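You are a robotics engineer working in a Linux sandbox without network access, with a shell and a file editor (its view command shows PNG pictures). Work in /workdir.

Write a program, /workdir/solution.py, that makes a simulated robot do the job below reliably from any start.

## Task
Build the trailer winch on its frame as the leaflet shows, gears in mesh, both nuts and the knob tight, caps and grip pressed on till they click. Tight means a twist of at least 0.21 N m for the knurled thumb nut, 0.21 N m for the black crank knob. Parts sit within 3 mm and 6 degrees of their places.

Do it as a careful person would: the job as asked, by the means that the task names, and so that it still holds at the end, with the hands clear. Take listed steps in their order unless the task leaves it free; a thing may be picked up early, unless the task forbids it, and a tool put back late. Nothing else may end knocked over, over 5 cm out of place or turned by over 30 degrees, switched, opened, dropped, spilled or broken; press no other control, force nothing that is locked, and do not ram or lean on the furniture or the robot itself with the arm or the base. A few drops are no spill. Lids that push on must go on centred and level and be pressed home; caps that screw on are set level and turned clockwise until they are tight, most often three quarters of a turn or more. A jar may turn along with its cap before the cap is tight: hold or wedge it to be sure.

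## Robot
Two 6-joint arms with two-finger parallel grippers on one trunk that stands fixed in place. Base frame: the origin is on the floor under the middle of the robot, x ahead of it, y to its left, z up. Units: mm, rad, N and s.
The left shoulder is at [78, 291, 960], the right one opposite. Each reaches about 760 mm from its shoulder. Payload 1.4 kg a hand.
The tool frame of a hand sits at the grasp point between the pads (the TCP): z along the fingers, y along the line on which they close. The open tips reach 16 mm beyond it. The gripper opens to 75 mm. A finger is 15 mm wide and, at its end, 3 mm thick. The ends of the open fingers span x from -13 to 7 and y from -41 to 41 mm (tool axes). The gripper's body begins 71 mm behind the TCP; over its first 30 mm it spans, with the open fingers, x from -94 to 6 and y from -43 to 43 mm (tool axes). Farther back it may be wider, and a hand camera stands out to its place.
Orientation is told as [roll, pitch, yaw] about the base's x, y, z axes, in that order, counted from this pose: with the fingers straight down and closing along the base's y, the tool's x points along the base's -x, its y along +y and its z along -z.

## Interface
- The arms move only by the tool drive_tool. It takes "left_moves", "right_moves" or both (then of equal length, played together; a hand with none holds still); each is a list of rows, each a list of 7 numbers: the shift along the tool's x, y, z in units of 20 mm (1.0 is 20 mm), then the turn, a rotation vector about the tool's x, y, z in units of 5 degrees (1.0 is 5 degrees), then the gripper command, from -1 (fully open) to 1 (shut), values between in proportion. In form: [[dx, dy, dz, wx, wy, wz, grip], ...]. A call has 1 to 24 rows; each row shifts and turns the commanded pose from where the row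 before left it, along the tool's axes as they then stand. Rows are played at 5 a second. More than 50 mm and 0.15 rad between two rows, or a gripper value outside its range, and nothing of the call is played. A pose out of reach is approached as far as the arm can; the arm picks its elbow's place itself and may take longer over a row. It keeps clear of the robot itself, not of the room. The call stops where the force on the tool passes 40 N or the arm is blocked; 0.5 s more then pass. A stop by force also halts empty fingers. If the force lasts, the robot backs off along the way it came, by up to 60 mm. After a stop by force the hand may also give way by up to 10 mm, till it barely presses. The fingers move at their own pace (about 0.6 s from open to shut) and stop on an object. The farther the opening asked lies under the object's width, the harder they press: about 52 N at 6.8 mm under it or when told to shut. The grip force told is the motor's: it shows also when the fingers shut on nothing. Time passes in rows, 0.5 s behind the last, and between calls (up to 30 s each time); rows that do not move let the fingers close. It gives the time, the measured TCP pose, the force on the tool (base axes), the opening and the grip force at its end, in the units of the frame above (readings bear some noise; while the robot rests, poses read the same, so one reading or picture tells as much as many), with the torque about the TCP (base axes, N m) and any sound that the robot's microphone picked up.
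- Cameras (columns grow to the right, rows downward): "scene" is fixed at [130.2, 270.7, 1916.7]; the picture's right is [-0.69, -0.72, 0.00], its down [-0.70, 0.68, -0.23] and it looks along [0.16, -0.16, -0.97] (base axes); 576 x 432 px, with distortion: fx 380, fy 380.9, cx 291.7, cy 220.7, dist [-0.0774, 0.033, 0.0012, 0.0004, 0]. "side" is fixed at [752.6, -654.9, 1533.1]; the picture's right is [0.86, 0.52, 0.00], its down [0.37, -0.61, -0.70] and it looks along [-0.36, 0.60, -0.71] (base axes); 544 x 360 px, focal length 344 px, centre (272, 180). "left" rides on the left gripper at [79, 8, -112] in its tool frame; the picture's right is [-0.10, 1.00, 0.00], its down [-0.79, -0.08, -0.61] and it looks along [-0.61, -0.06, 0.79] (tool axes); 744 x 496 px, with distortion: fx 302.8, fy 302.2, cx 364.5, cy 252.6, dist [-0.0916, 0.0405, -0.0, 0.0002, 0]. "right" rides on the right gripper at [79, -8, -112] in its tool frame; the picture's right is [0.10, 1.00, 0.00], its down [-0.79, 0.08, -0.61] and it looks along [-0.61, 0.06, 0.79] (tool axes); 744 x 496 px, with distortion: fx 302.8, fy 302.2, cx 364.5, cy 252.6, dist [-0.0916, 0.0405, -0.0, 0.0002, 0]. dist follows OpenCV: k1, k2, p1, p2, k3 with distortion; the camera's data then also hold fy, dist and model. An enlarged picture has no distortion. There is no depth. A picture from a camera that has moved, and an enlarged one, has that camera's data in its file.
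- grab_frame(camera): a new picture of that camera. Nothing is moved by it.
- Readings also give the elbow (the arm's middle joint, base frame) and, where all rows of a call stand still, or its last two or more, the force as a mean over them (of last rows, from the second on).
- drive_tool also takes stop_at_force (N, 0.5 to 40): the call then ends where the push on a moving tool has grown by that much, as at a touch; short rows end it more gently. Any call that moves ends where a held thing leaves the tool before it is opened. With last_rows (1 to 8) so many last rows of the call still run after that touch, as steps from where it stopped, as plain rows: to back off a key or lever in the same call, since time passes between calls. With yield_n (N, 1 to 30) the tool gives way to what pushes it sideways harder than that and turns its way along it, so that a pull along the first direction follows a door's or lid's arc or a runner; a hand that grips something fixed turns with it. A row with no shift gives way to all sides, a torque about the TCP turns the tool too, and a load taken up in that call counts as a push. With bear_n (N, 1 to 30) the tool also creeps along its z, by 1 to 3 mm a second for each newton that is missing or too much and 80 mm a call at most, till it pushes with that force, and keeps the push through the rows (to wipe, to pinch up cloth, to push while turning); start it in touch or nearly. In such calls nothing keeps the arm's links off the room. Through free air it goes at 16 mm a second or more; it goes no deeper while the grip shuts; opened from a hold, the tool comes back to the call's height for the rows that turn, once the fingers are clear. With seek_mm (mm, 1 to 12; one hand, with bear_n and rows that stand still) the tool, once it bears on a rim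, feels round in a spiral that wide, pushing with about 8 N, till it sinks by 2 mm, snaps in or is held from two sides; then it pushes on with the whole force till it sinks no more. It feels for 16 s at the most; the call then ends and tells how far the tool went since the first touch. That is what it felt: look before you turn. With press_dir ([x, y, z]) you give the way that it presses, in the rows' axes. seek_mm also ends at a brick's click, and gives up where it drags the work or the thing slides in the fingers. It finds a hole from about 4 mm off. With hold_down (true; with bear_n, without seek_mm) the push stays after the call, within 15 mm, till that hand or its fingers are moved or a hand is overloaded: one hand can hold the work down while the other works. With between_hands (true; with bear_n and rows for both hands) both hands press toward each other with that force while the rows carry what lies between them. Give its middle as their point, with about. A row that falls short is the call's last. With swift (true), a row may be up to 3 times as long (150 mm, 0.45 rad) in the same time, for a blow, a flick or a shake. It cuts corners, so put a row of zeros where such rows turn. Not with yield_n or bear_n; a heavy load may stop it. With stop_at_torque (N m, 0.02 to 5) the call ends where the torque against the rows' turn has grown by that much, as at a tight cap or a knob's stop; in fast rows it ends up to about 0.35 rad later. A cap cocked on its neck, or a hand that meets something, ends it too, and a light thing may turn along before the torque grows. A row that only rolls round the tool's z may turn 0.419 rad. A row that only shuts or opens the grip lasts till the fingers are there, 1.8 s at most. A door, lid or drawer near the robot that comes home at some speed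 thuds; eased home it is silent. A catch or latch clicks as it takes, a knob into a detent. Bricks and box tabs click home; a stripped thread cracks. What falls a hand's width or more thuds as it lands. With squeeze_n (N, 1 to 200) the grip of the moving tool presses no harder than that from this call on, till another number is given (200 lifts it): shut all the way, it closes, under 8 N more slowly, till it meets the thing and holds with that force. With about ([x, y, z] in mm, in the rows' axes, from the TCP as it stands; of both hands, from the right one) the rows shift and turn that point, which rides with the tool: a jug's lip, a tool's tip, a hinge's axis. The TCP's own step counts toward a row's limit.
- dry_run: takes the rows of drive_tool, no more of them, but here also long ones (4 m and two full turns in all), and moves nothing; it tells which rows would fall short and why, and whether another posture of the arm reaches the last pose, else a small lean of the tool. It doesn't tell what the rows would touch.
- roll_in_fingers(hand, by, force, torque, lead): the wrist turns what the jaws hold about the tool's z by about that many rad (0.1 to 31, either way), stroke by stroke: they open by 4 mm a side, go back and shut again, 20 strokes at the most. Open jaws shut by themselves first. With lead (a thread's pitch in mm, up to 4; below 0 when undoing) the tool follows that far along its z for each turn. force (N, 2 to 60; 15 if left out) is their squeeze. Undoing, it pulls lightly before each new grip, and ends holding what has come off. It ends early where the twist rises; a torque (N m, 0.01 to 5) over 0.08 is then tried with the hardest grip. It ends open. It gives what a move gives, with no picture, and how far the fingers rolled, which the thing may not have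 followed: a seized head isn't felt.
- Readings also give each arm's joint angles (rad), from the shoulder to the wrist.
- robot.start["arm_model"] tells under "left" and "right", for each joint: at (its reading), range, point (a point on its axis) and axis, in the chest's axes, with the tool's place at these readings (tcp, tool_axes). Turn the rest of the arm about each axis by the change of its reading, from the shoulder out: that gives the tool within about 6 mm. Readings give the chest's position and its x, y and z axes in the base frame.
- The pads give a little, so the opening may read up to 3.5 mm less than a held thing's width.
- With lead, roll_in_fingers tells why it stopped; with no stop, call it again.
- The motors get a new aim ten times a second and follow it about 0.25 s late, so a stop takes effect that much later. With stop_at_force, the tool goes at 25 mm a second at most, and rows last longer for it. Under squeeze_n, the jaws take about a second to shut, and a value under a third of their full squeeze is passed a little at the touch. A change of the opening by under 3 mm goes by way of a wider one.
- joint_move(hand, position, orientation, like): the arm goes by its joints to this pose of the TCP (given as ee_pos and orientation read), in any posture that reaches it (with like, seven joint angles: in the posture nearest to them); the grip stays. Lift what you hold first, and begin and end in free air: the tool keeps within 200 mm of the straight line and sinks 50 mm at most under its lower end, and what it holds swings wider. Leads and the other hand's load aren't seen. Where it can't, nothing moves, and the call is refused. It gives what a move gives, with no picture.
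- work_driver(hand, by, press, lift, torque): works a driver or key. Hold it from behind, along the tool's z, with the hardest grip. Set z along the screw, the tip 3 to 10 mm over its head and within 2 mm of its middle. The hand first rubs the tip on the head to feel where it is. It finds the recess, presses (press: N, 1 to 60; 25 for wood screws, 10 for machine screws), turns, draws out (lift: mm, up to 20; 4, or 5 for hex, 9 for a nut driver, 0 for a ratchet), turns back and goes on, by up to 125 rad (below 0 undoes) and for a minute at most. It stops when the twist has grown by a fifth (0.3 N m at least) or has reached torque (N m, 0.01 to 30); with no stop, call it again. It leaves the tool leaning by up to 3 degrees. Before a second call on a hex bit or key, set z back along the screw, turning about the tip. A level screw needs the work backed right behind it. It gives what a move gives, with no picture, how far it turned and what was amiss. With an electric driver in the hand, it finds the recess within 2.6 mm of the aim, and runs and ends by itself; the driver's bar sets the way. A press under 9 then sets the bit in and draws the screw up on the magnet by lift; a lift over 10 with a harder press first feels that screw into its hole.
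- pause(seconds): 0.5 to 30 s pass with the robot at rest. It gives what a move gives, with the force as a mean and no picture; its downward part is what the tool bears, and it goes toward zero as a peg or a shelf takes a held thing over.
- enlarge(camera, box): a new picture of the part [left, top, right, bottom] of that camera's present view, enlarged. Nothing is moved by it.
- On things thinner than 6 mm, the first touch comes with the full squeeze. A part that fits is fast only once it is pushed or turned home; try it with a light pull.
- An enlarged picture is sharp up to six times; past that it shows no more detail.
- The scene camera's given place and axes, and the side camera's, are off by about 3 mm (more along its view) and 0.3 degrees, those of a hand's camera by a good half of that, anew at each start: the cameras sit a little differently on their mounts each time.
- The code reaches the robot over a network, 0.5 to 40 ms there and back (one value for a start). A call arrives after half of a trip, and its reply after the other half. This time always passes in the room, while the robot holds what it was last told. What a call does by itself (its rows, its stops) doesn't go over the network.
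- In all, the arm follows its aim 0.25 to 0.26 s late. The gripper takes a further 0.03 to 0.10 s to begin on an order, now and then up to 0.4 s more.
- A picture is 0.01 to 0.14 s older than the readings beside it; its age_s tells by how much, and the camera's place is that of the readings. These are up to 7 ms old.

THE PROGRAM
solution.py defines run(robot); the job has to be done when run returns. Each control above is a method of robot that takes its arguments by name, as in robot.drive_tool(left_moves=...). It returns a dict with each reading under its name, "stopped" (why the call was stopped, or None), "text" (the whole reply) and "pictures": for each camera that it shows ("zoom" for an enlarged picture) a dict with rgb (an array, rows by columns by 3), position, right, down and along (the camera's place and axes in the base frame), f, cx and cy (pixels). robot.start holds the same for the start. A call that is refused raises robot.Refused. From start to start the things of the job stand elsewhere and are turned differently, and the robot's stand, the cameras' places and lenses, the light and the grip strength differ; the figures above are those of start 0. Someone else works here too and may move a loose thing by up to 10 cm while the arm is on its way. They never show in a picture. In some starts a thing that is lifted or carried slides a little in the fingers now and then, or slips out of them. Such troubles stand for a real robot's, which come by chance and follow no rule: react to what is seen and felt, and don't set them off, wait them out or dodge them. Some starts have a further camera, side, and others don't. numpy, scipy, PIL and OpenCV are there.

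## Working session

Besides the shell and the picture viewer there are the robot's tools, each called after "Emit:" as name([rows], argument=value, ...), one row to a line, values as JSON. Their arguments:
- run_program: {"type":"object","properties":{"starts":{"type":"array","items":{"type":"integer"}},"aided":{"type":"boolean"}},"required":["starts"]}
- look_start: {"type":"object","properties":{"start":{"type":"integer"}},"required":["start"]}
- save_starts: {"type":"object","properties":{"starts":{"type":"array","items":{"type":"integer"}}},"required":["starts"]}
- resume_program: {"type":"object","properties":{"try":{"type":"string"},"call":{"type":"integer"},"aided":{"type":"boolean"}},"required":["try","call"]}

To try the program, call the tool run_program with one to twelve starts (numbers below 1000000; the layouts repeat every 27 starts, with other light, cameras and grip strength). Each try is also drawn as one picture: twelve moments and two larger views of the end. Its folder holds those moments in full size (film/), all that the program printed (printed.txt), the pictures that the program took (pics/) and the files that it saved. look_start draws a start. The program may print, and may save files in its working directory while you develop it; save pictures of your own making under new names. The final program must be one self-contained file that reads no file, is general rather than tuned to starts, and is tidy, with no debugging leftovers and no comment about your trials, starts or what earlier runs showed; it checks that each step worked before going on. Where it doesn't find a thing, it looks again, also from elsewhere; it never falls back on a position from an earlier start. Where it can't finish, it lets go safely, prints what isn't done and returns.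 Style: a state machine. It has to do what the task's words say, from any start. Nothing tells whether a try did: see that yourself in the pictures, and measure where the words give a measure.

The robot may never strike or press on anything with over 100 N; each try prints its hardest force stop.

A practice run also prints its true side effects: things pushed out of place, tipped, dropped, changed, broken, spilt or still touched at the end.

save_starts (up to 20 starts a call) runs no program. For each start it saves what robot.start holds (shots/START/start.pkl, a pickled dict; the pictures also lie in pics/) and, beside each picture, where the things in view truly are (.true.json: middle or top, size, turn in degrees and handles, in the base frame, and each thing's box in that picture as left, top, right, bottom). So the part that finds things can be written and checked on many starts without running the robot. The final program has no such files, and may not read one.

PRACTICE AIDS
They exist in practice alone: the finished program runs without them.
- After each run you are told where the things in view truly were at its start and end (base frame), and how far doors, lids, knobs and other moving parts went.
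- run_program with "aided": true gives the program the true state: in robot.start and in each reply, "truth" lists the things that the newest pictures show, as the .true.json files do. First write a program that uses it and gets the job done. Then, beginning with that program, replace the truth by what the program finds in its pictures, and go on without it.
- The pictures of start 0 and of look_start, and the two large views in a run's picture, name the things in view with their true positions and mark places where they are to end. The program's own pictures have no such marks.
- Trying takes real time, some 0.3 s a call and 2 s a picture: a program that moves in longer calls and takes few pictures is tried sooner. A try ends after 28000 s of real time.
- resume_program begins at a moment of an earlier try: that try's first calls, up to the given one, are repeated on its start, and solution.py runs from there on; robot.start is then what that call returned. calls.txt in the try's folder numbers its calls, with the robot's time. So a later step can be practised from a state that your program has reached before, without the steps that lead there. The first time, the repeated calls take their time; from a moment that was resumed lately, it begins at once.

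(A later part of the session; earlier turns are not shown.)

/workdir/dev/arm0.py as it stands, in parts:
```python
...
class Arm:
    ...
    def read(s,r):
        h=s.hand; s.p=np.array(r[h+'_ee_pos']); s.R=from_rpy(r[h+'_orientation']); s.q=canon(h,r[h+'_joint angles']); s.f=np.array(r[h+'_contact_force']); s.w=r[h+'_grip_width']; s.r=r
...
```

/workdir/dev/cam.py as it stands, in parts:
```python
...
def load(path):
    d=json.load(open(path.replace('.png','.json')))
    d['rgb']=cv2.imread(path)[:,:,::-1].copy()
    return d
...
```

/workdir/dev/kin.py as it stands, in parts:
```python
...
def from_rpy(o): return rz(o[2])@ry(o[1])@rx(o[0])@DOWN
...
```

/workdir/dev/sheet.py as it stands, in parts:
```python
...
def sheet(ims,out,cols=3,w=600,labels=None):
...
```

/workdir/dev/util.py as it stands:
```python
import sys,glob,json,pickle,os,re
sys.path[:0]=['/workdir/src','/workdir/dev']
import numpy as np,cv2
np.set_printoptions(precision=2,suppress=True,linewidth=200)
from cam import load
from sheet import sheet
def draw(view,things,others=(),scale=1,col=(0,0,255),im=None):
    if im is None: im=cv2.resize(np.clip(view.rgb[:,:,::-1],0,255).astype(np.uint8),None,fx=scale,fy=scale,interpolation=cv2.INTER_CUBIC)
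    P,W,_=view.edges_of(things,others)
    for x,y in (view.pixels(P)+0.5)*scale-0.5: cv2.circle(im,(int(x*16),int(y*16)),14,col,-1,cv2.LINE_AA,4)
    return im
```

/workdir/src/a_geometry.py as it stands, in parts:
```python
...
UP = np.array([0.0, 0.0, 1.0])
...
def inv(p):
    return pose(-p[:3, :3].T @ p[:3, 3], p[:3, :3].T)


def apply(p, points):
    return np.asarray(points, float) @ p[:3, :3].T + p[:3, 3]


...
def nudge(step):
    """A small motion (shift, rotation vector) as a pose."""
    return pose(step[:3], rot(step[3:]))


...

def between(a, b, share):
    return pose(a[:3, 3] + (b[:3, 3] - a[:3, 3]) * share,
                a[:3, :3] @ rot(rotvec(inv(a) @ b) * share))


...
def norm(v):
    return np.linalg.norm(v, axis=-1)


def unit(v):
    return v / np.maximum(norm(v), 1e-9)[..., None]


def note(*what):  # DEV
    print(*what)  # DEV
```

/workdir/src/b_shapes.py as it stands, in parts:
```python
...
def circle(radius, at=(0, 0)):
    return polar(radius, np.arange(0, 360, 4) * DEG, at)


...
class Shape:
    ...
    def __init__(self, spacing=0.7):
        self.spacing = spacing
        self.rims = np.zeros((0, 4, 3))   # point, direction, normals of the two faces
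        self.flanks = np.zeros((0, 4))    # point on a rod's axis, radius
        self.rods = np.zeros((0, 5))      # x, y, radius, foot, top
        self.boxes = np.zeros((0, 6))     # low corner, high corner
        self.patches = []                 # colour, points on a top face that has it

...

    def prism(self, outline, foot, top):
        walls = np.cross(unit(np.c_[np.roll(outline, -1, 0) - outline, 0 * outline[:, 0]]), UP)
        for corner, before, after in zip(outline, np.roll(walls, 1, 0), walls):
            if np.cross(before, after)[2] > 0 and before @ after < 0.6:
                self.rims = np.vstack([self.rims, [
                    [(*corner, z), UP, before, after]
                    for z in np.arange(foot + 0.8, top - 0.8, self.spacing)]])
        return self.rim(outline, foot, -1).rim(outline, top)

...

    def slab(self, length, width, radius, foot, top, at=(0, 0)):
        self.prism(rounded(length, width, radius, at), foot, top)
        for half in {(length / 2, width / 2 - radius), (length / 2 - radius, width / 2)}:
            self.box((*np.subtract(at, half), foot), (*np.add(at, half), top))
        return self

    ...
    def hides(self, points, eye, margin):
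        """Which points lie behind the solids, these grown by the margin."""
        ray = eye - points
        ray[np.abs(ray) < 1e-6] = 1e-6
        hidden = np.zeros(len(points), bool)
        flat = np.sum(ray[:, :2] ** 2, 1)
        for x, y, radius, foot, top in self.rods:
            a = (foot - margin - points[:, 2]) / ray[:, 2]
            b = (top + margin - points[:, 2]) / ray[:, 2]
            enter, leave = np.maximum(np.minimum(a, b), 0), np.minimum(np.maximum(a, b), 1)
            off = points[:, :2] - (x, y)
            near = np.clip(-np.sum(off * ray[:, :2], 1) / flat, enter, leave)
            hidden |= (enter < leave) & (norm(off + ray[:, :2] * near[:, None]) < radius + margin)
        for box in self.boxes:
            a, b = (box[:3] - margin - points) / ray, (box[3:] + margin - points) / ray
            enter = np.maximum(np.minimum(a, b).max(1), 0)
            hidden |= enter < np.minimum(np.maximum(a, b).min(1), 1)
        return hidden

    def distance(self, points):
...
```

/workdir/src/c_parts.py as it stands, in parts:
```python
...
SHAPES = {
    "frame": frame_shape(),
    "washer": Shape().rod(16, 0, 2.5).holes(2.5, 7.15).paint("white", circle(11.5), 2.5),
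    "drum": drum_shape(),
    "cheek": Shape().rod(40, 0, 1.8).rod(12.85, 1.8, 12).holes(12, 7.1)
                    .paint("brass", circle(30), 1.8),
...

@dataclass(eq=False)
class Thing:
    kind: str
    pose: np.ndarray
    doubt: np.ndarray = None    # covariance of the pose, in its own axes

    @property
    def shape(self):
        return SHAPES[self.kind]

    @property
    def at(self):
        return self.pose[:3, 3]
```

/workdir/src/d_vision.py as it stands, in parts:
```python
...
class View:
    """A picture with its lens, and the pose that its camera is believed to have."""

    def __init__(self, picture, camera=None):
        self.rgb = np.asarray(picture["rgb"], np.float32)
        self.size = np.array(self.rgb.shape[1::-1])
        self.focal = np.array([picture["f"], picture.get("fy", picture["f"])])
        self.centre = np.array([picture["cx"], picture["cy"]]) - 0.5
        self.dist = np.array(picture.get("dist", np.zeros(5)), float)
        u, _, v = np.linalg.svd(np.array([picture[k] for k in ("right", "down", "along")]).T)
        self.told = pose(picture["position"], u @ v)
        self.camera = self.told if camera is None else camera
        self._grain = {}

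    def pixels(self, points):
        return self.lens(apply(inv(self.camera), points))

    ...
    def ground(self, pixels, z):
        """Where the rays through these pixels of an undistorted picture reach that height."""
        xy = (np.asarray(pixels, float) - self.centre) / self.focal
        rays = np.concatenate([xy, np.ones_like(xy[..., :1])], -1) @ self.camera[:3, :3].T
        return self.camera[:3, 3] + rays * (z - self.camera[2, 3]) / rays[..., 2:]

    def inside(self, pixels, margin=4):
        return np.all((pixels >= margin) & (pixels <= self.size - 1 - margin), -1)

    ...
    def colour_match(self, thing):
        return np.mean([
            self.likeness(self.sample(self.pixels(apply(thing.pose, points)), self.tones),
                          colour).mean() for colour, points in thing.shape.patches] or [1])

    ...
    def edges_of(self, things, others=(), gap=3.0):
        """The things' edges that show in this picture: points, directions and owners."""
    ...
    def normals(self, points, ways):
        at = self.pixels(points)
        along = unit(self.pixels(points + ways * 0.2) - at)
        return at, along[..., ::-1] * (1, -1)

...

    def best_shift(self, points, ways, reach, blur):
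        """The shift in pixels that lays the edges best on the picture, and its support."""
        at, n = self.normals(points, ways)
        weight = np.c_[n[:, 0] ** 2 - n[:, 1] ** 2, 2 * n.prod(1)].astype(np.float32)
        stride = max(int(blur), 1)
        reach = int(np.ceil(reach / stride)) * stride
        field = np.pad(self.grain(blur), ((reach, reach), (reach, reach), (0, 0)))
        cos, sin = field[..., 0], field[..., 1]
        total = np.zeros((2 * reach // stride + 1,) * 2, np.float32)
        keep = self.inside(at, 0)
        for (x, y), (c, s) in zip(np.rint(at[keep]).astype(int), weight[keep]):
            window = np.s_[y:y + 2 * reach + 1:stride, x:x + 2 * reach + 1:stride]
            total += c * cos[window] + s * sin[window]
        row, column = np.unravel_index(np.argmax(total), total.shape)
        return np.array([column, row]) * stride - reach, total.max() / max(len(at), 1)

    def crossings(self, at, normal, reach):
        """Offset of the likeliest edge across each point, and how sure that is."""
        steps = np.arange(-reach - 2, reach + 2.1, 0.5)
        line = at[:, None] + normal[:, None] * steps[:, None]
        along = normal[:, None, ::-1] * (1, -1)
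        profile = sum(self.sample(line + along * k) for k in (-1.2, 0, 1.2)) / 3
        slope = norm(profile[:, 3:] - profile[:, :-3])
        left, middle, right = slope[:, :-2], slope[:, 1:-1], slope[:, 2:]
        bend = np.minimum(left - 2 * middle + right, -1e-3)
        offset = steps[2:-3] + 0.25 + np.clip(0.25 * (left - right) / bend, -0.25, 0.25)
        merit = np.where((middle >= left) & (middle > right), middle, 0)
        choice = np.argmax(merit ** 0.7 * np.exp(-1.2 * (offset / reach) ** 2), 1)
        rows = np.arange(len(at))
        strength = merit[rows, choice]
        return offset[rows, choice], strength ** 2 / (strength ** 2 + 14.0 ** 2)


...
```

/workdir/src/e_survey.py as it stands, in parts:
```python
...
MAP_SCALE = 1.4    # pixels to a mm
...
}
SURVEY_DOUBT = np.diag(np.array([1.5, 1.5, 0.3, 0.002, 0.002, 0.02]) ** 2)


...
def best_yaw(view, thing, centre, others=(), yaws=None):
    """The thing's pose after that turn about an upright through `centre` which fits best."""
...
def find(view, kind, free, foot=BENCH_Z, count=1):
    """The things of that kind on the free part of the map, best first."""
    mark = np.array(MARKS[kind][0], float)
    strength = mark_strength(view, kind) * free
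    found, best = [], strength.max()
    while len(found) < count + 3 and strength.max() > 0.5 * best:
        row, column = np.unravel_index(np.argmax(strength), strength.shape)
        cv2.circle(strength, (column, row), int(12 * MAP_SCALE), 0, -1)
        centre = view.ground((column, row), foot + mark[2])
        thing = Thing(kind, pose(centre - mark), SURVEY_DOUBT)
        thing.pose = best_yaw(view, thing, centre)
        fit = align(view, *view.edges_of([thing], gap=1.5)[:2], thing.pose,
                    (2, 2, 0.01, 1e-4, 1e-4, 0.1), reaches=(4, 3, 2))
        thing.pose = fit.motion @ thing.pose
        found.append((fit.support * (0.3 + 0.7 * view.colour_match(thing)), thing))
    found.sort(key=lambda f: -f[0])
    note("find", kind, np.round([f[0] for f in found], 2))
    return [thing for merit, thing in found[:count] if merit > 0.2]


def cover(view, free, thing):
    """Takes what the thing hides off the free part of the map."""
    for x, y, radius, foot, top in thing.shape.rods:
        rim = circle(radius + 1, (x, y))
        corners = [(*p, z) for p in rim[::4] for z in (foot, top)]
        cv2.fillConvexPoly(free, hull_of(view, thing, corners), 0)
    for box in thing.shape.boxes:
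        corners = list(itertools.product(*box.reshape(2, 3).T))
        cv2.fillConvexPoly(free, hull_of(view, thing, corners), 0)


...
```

```bash
cd /workdir && python3 - <<'E'
s=open('src/a_geometry.py').read()
s=s.replace("import numpy as np\n","import numpy as np\nfrom scipy.linalg import block_diag\nfrom scipy.spatial import ConvexHull\nfrom scipy.spatial.distance import cdist\nfrom scipy.spatial.transform import Rotation\n")
s=s.replace("def between(",'''def adjoint(p):
    """Maps a small motion in p's axes to the same motion in the outer frame."""
    out = np.zeros((6, 6))
    out[:3, :3] = out[3:, 3:] = p[:3, :3]
    out[:3, 3:] = np.cross(p[:3, 3], p[:3, :3].T).T
    return out


def spread(*deviations):
    return np.diag(np.square(deviations, dtype=float))


def between(''')
open('src/a_geometry.py','w').write(s)

s=open('src/b_shapes.py').read()
s=s.replace("        self.patches = []","        self.hulls = []                   # planes of convex bodies that only hide things\n        self.patches = []")
s=s.replace("    def prism(self",'''    def wire(self, *corners):
        for a, b in itertools.pairwise(np.array(corners, float)):
            points = np.linspace(a, b, int(norm(b - a) / self.spacing) + 3)[1:-1]
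            self.rims = np.vstack([self.rims, [[p, unit(b - a), UP, -UP] for p in points]])
        return self

    def prism(self''')
s=s.replace("    def slab(self",'''    def hull(self, corners):
        self.hulls.append(np.unique(ConvexHull(corners).equations.round(4), axis=0))
        return self

    def slab(self''')
s=s.replace("        return hidden\n",'''        for planes in self.hulls:
            rate = ray @ planes[:, :3].T
            cut = -(points @ planes[:, :3].T + planes[:, 3] - 0.5) / rate
            hidden |= np.where(rate < 0, cut, 0).max(1).clip(0) < np.where(rate > 0, cut, 1).min(1)
        return hidden
''')
open('src/b_shapes.py','w').write(s)

s=open('src/c_parts.py').read()
s=s[:s.index("@dataclass(eq=False)")]+'''@dataclass(eq=False)
class Thing:
    kind: str
    local: np.ndarray         # its pose on its carrier
    carrier: object = None    # an arm, another thing, or None for the bench

    @property
    def shape(self):
        return SHAPES[self.kind]

    @property
    def pose(self):
        return self.local if self.carrier is None else self.carrier.pose @ self.local

    @property
    def at(self):
        return self.pose[:3, 3]

    def slopes(self):
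        """How it moves in the base frame with each of its unknowns."""
        return adjoint(self.pose)

    def correct(self, step):
        self.local = self.local @ nudge(step)
'''
open('src/c_parts.py','w').write(s)

s=open('src/d_vision.py').read()
a=s.index("    def best_shift("); b=s.index("    def crossings("); s=s[:a]+s[b:]
s=s[:s.index("@dataclass\nclass Fit")]+'''@dataclass
class Fit:
    step: np.ndarray      # moves the edges, in the pivot's axes, onto the picture's
    spread: np.ndarray    # the covariance that is left
    support: float


def edge_slopes(view, points, ways, pivot):
    """How many pixels each edge point moves across its edge with a motion about the pivot."""
    at, normal = view.normals(points, ways)
    probes = np.diag([0.01] * 3 + [1e-4] * 3)
    return np.stack([np.sum((view.pixels(apply(pivot @ nudge(d) @ inv(pivot), points)) - at)
                            * normal, 1) / d.max() for d in probes], 1)


def search(view, points, ways, pivot, doubt):
    """The motion about the pivot, within the doubt, that lays the edges best on the picture."""
    thin = np.s_[::len(points) // 200 + 1]
    points, ways = points[thin], ways[thin]
    root = np.linalg.cholesky(doubt)
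    _, sizes, modes = np.linalg.svd(edge_slopes(view, points, ways, pivot) @ root, False)
    sizes = np.maximum(sizes / np.sqrt(len(points)), 1e-6)
    stride = 1.2
    while np.prod(2 * np.rint(3 * sizes / stride) + 1) > 5000:
        stride *= 1.2
    counts = np.rint(3 * sizes / stride)
    tries = np.array(list(itertools.product(*(np.arange(-n, n + 1) for n in counts))))
    tries = tries * stride / sizes
    local, local_ways = apply(inv(pivot), points), ways @ pivot[:3, :3]
    while True:
        steps = tries @ modes @ root.T
        axes = (pivot[:3, :3] @ Rotation.from_rotvec(steps[:, 3:]).as_matrix()).transpose(0, 2, 1)
        support = view.support(local @ axes + apply(pivot, steps[:, None, :3]),
                               local_ways @ axes, max(round(0.7 * stride), 0.8)).mean(1)
        order = np.argsort(0.003 * np.sum(tries ** 2, 1) - support)[:40]
        if stride < 1.3:
            return steps[order[0]]
        stride /= 2
        splits = [(-1, 1) if size > stride / 4 else (0,) for size in sizes]
        offsets = np.array(list(itertools.product(*splits))) * stride / sizes / 2
        tries = (tries[order, None] + offsets).reshape(-1, 6)


def align(view, points, ways, pivot, doubt, step, reaches=(4, 3, 2, 2)):
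    """Refines a motion about the pivot that moves the edges, as one body, onto the picture's."""
    prior = np.linalg.inv(doubt)

    def moved():
        motion = pivot @ nudge(step) @ inv(pivot)
        return apply(motion, points), ways @ motion[:3, :3].T

    for reach in reaches:
        at, normal = view.normals(*moved())
        offset, sure = view.crossings(at, normal, reach)
        sure = sure * view.inside(at, 2)
        slopes = edge_slopes(view, *moved(), pivot @ pose(step[:3]))
        change = np.zeros(6)
        for scale in (0.6, 0.35, 0.25, 0.25):
            rest = (offset - slopes @ change) / (scale * reach)
            weighted = slopes.T * sure / (1 + rest ** 2 / 2) ** 2
            information = weighted @ slopes + prior
            change = np.linalg.solve(information, weighted @ offset - prior @ step)
        step = step + change
    return Fit(step, np.linalg.inv(information), float(view.support(*moved()).mean()))
'''
s=s.replace("def __init__(self, picture, camera=None):","def __init__(self, picture):").replace('''        self.told = pose(picture["position"], u @ v)
        self.camera = self.told if camera is None else camera
''','''        self.camera = pose(picture["position"], u @ v)
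''')
open('src/d_vision.py','w').write(s)

s=open('src/e_survey.py').read()
s=s.replace("SURVEY_DOUBT = np.diag(np.array([1.5, 1.5, 0.3, 0.002, 0.002, 0.02]) ** 2)\n","")
a=s.index("        cv2.circle(strength"); b=s.index("def cover(")
s=s[:a]+'''        share = strength[row, column] / best
        cv2.circle(strength, (column, row), int(12 * MAP_SCALE), 0, -1)
        centre = view.ground((column, row), foot + mark[2])
        thing = Thing(kind, best_yaw(view, Thing(kind, pose(centre - mark)), centre))
        fit = align(view, *view.edges_of([thing], gap=1.5)[:2], thing.pose,
                    spread(2, 2, 0.01, 1e-4, 1e-4, 0.1), np.zeros(6))
        thing.correct(fit.step)
        found.append((share * fit.support * (0.3 + 0.7 * view.colour_match(thing)), thing))
    found.sort(key=lambda f: -f[0])
    note("find", kind, np.round([f[0] for f in found], 2))
    return [thing for merit, thing in found[:count] if merit > 0.2]


'''+s[b:]
open('src/e_survey.py','w').write(s)
E
cat > dev/fing.py <<'E'
from util import *
from d_vision import *
import kin
from scipy.optimize import least_squares
obs=[]
for s in (1,2):
    log=pickle.load(open(f'runs/010_start{s}/log.pkl','rb')); F=sorted(glob.glob(f'runs/010_start{s}/pics/*zoom.png')); K=[j for j,l in enumerate(log) if l[0]=='enlarge']
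    for i in range(8):
        h=log[K[i]][1]['camera']; r=log[K[i]-1][2]; v=View(load(F[i])); v.camera=inv(pose(r[h+'_ee_pos'],kin.from_rpy(r[h+'_orientation'])))@v.camera
        obs.append((v,r[h+'_grip_width'],(s-1)*2+i//4,v.camera.copy()))
print([o[1] for o in obs],[o[3][:3,3] for o in obs[::4]])
def wires(p): return [[(p[0],p[7],-14),(p[1],p[8],14)],[(p[1],p[8],p[2]),(5,p[8],p[2])],[(6.5,0.3+p[8],p[3]),(6.5,2.4+p[8],p[3])],[(6,p[4],15),(6,p[5],0)],[(6,p[9],-2),(6,p[6],-14)]]
def model(p,w):
    P=[];W=[]
    for sg in (1,-1):
        for (a,b),n in zip(np.array(wires(p)),(30,10,8,20,20)):
            q=np.linspace(a,b,n+2)[1:-1]; P.append((q+[0,w/2,0])*[1,sg,1]); W.append(np.tile(unit(b-a)*[1,sg,1],(n,1)))
    return np.vstack(P),np.vstack(W)
p0=np.array([-32,-6,16,16,3,6.5,13,0,0,7.]); x=np.r_[p0,np.zeros(24)]; D=spread(2,2,2,.004,.004,.004)
for m in range(4):
    v,w,_,_=obs[4*m+1]; x[10+6*m:16+6*m]=search(v,*model(p0,w),np.eye(4),D)
for reach in (14,10,6,4,3,2):
    T=[]
    for v,w,m,c in obs:
        P,W=model(x[:10],w); M=nudge(x[10+6*m:16+6*m]); at,n=v.normals(apply(M,P),W@M[:3,:3].T); off,sure=v.crossings(at,n,reach); T.append((at+n*off[:,None],n,sure*v.inside(at)*(w>10)))
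    def res(x): return np.r_[np.concatenate([np.sum((v.pixels(apply(nudge(x[10+6*m:16+6*m]),model(x[:10],w)[0]))-t)*n,1)*s for (v,w,m,c),(t,n,s) in zip(obs,T)]),(x[:10]-p0)/3,x[10:]/np.tile([2,2,2,.004,.004,.004],4)]
    r=least_squares(res,x,loss='soft_l1',x_scale='jac'); x=r.x; print(reach,np.median(abs(r.fun[r.fun!=0])),x[:10])
print(x[10:].reshape(4,6)*[1,1,1,57,57,57]); ims=[]
for v,w,m,c in obs[0:3]+obs[13:14]:
    im=v.rgb[:,:,::-1].astype(np.uint8).copy()
    for a,b in v.pixels(apply(nudge(x[10+6*m:16+6*m]),model(x[:10],w)[0])): cv2.circle(im,(int(a*16),int(b*16)),16,(0,0,255),-1,16,4)
    ims.append(im)
sheet(ims,'view/fing.png',2,744); E=[]
for s in range(40):
    st=pickle.load(open(f'shots/{s}/start.pkl','rb'))
    for h in ('left','right'):
        v=View(st['pictures'][h]); v.camera=inv(pose(st[h+'_ee_pos'],kin.from_rpy(st[h+'_orientation'])))@v.camera; P,W=model(x[:10],75); f=align(v,P,W,np.eye(4),D,search(v,P,W,np.eye(4),D)); E.append(np.r_[f.step[:3],f.support,v.camera[:3,3],v.focal[0],v.size])
E=np.array(E); print(np.median(E,0),E.std(0),E.min(0),E.max(0),sep='\n')
E
python3 dev/fing.py
```

```text
[75.2, 49.0, 23.2, 2.0, 74.8, 49.1, 23.2, 1.9, 75.1, 49.0, 23.1, 1.8, 75.1, 49.2, 23.0, 2.0] [array([  78.95,    8.29, -112.48]), array([  79.  ,   -7.84, -113.46]), array([  79.2 ,    7.69, -111.94]), array([  79.66,   -7.54, -113.86])]
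14 0.43652247116020204 [-32.04  -8.22  15.77  15.16   2.9    5.49   7.7    0.68  -0.15   4.91]
10 0.3706340786586284 [-34.51 -10.35  18.8   18.33   3.51   6.15   9.02   0.8   -0.1    6.62]
6 0.4221850005804195 [-36.7  -12.54  20.85  20.63   3.92   6.54  10.04   1.02  -0.11   6.61]
4 0.36188357380104297 [-39.24 -14.68  23.37  23.25   4.38   6.99  11.42   1.26  -0.09   7.19]
3 0.2664549398550215 [-41.21 -16.42  25.62  25.28   4.73   7.34  12.66   1.46  -0.05   7.86]
2 0.23476863472686824 [-41.68 -16.79  26.22  25.75   4.81   7.44  13.08   1.53  -0.05   8.11]
[[  0.57   1.08 -11.55   0.1   -0.25   0.11]
 [ -0.    -0.13 -12.25   0.    -0.09   0.1 ]
 [ -1.56   0.28  -8.98  -0.15  -0.22   0.09]
 [ -1.22   0.56 -10.56  -0.04  -0.11  -0.26]]
[  -3.64    0.07   -4.4     0.35   78.94    0.12 -112.64  302.8   744.    496.  ]
[1.85 2.22 3.69 0.14 0.31 7.75 0.69 0.   0.   0.  ]
[  -7.32   -4.94  -12.05    0.25   78.29   -8.46 -114.11  302.8   744.    496.  ]
[   1.49    4.95    0.58    0.68   79.75    8.14 -111.91  302.8   744.    496.  ]
```

View /workdir/view/fing.png

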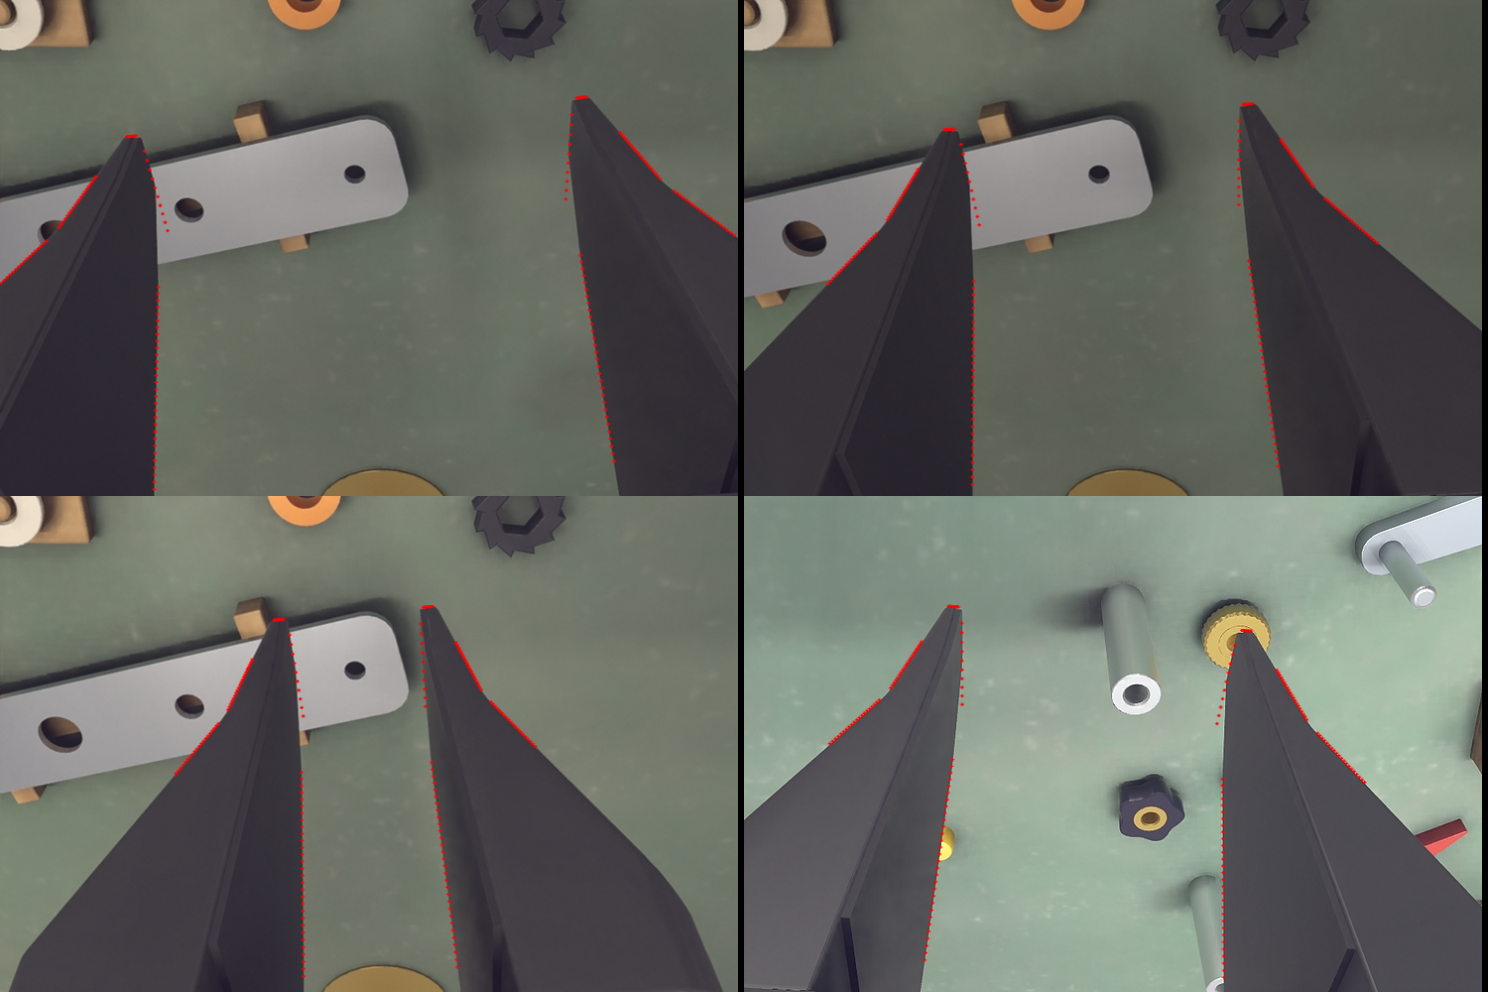

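```bash
cd /workdir && ls . src dev runs && wc -l src/* dev/*.py
```

```text
.:
dev
pics
runs
shots
solution.py
src
start0
view

dev:
__pycache__
arm0.py
cam.py
fing.py
g1.py
kin.py
leaf.py
m1.py
m2.py
m3.py
ortho.py
sheet.py
shp.py
t1.pkl
t1.py
t2.py
t3.pkl
t3.py
t4.py
t5.py
t6.py
t7.py
t8.py
tune.py
util.py

runs:
003_start0
004_start0
005_start0
006_start0
006_start1
006_start2
006_start3
007_start0
007_start2
008_start0
008_start1
008_start2
008_start3
009_start1
009_start2
010_start1
010_start2
011_start12
011_start14
011_start18
011_start19
011_start2
011_start25
011_start5
011_start8
011_start9

src:
a_geometry.py
b_shapes.py
c_parts.py
d_vision.py
e_survey.py
  136 src/a_geometry.py
  178 src/b_shapes.py
  152 src/c_parts.py
  215 src/d_vision.py
  136 src/e_survey.py
   41 dev/arm0.py
   29 dev/cam.py
   38 dev/fing.py
   17 dev/g1.py
   39 dev/kin.py
   14 dev/leaf.py
   15 dev/m1.py
    9 dev/m2.py
   13 dev/m3.py
   10 dev/ortho.py
   12 dev/sheet.py
   40 dev/shp.py
   30 dev/t1.py
    8 dev/t2.py
   23 dev/t3.py
   23 dev/t4.py
   18 dev/t5.py
   32 dev/t6.py
   15 dev/t7.py
    7 dev/t8.py
   32 dev/tune.py
   11 dev/util.py
 1293 total
```

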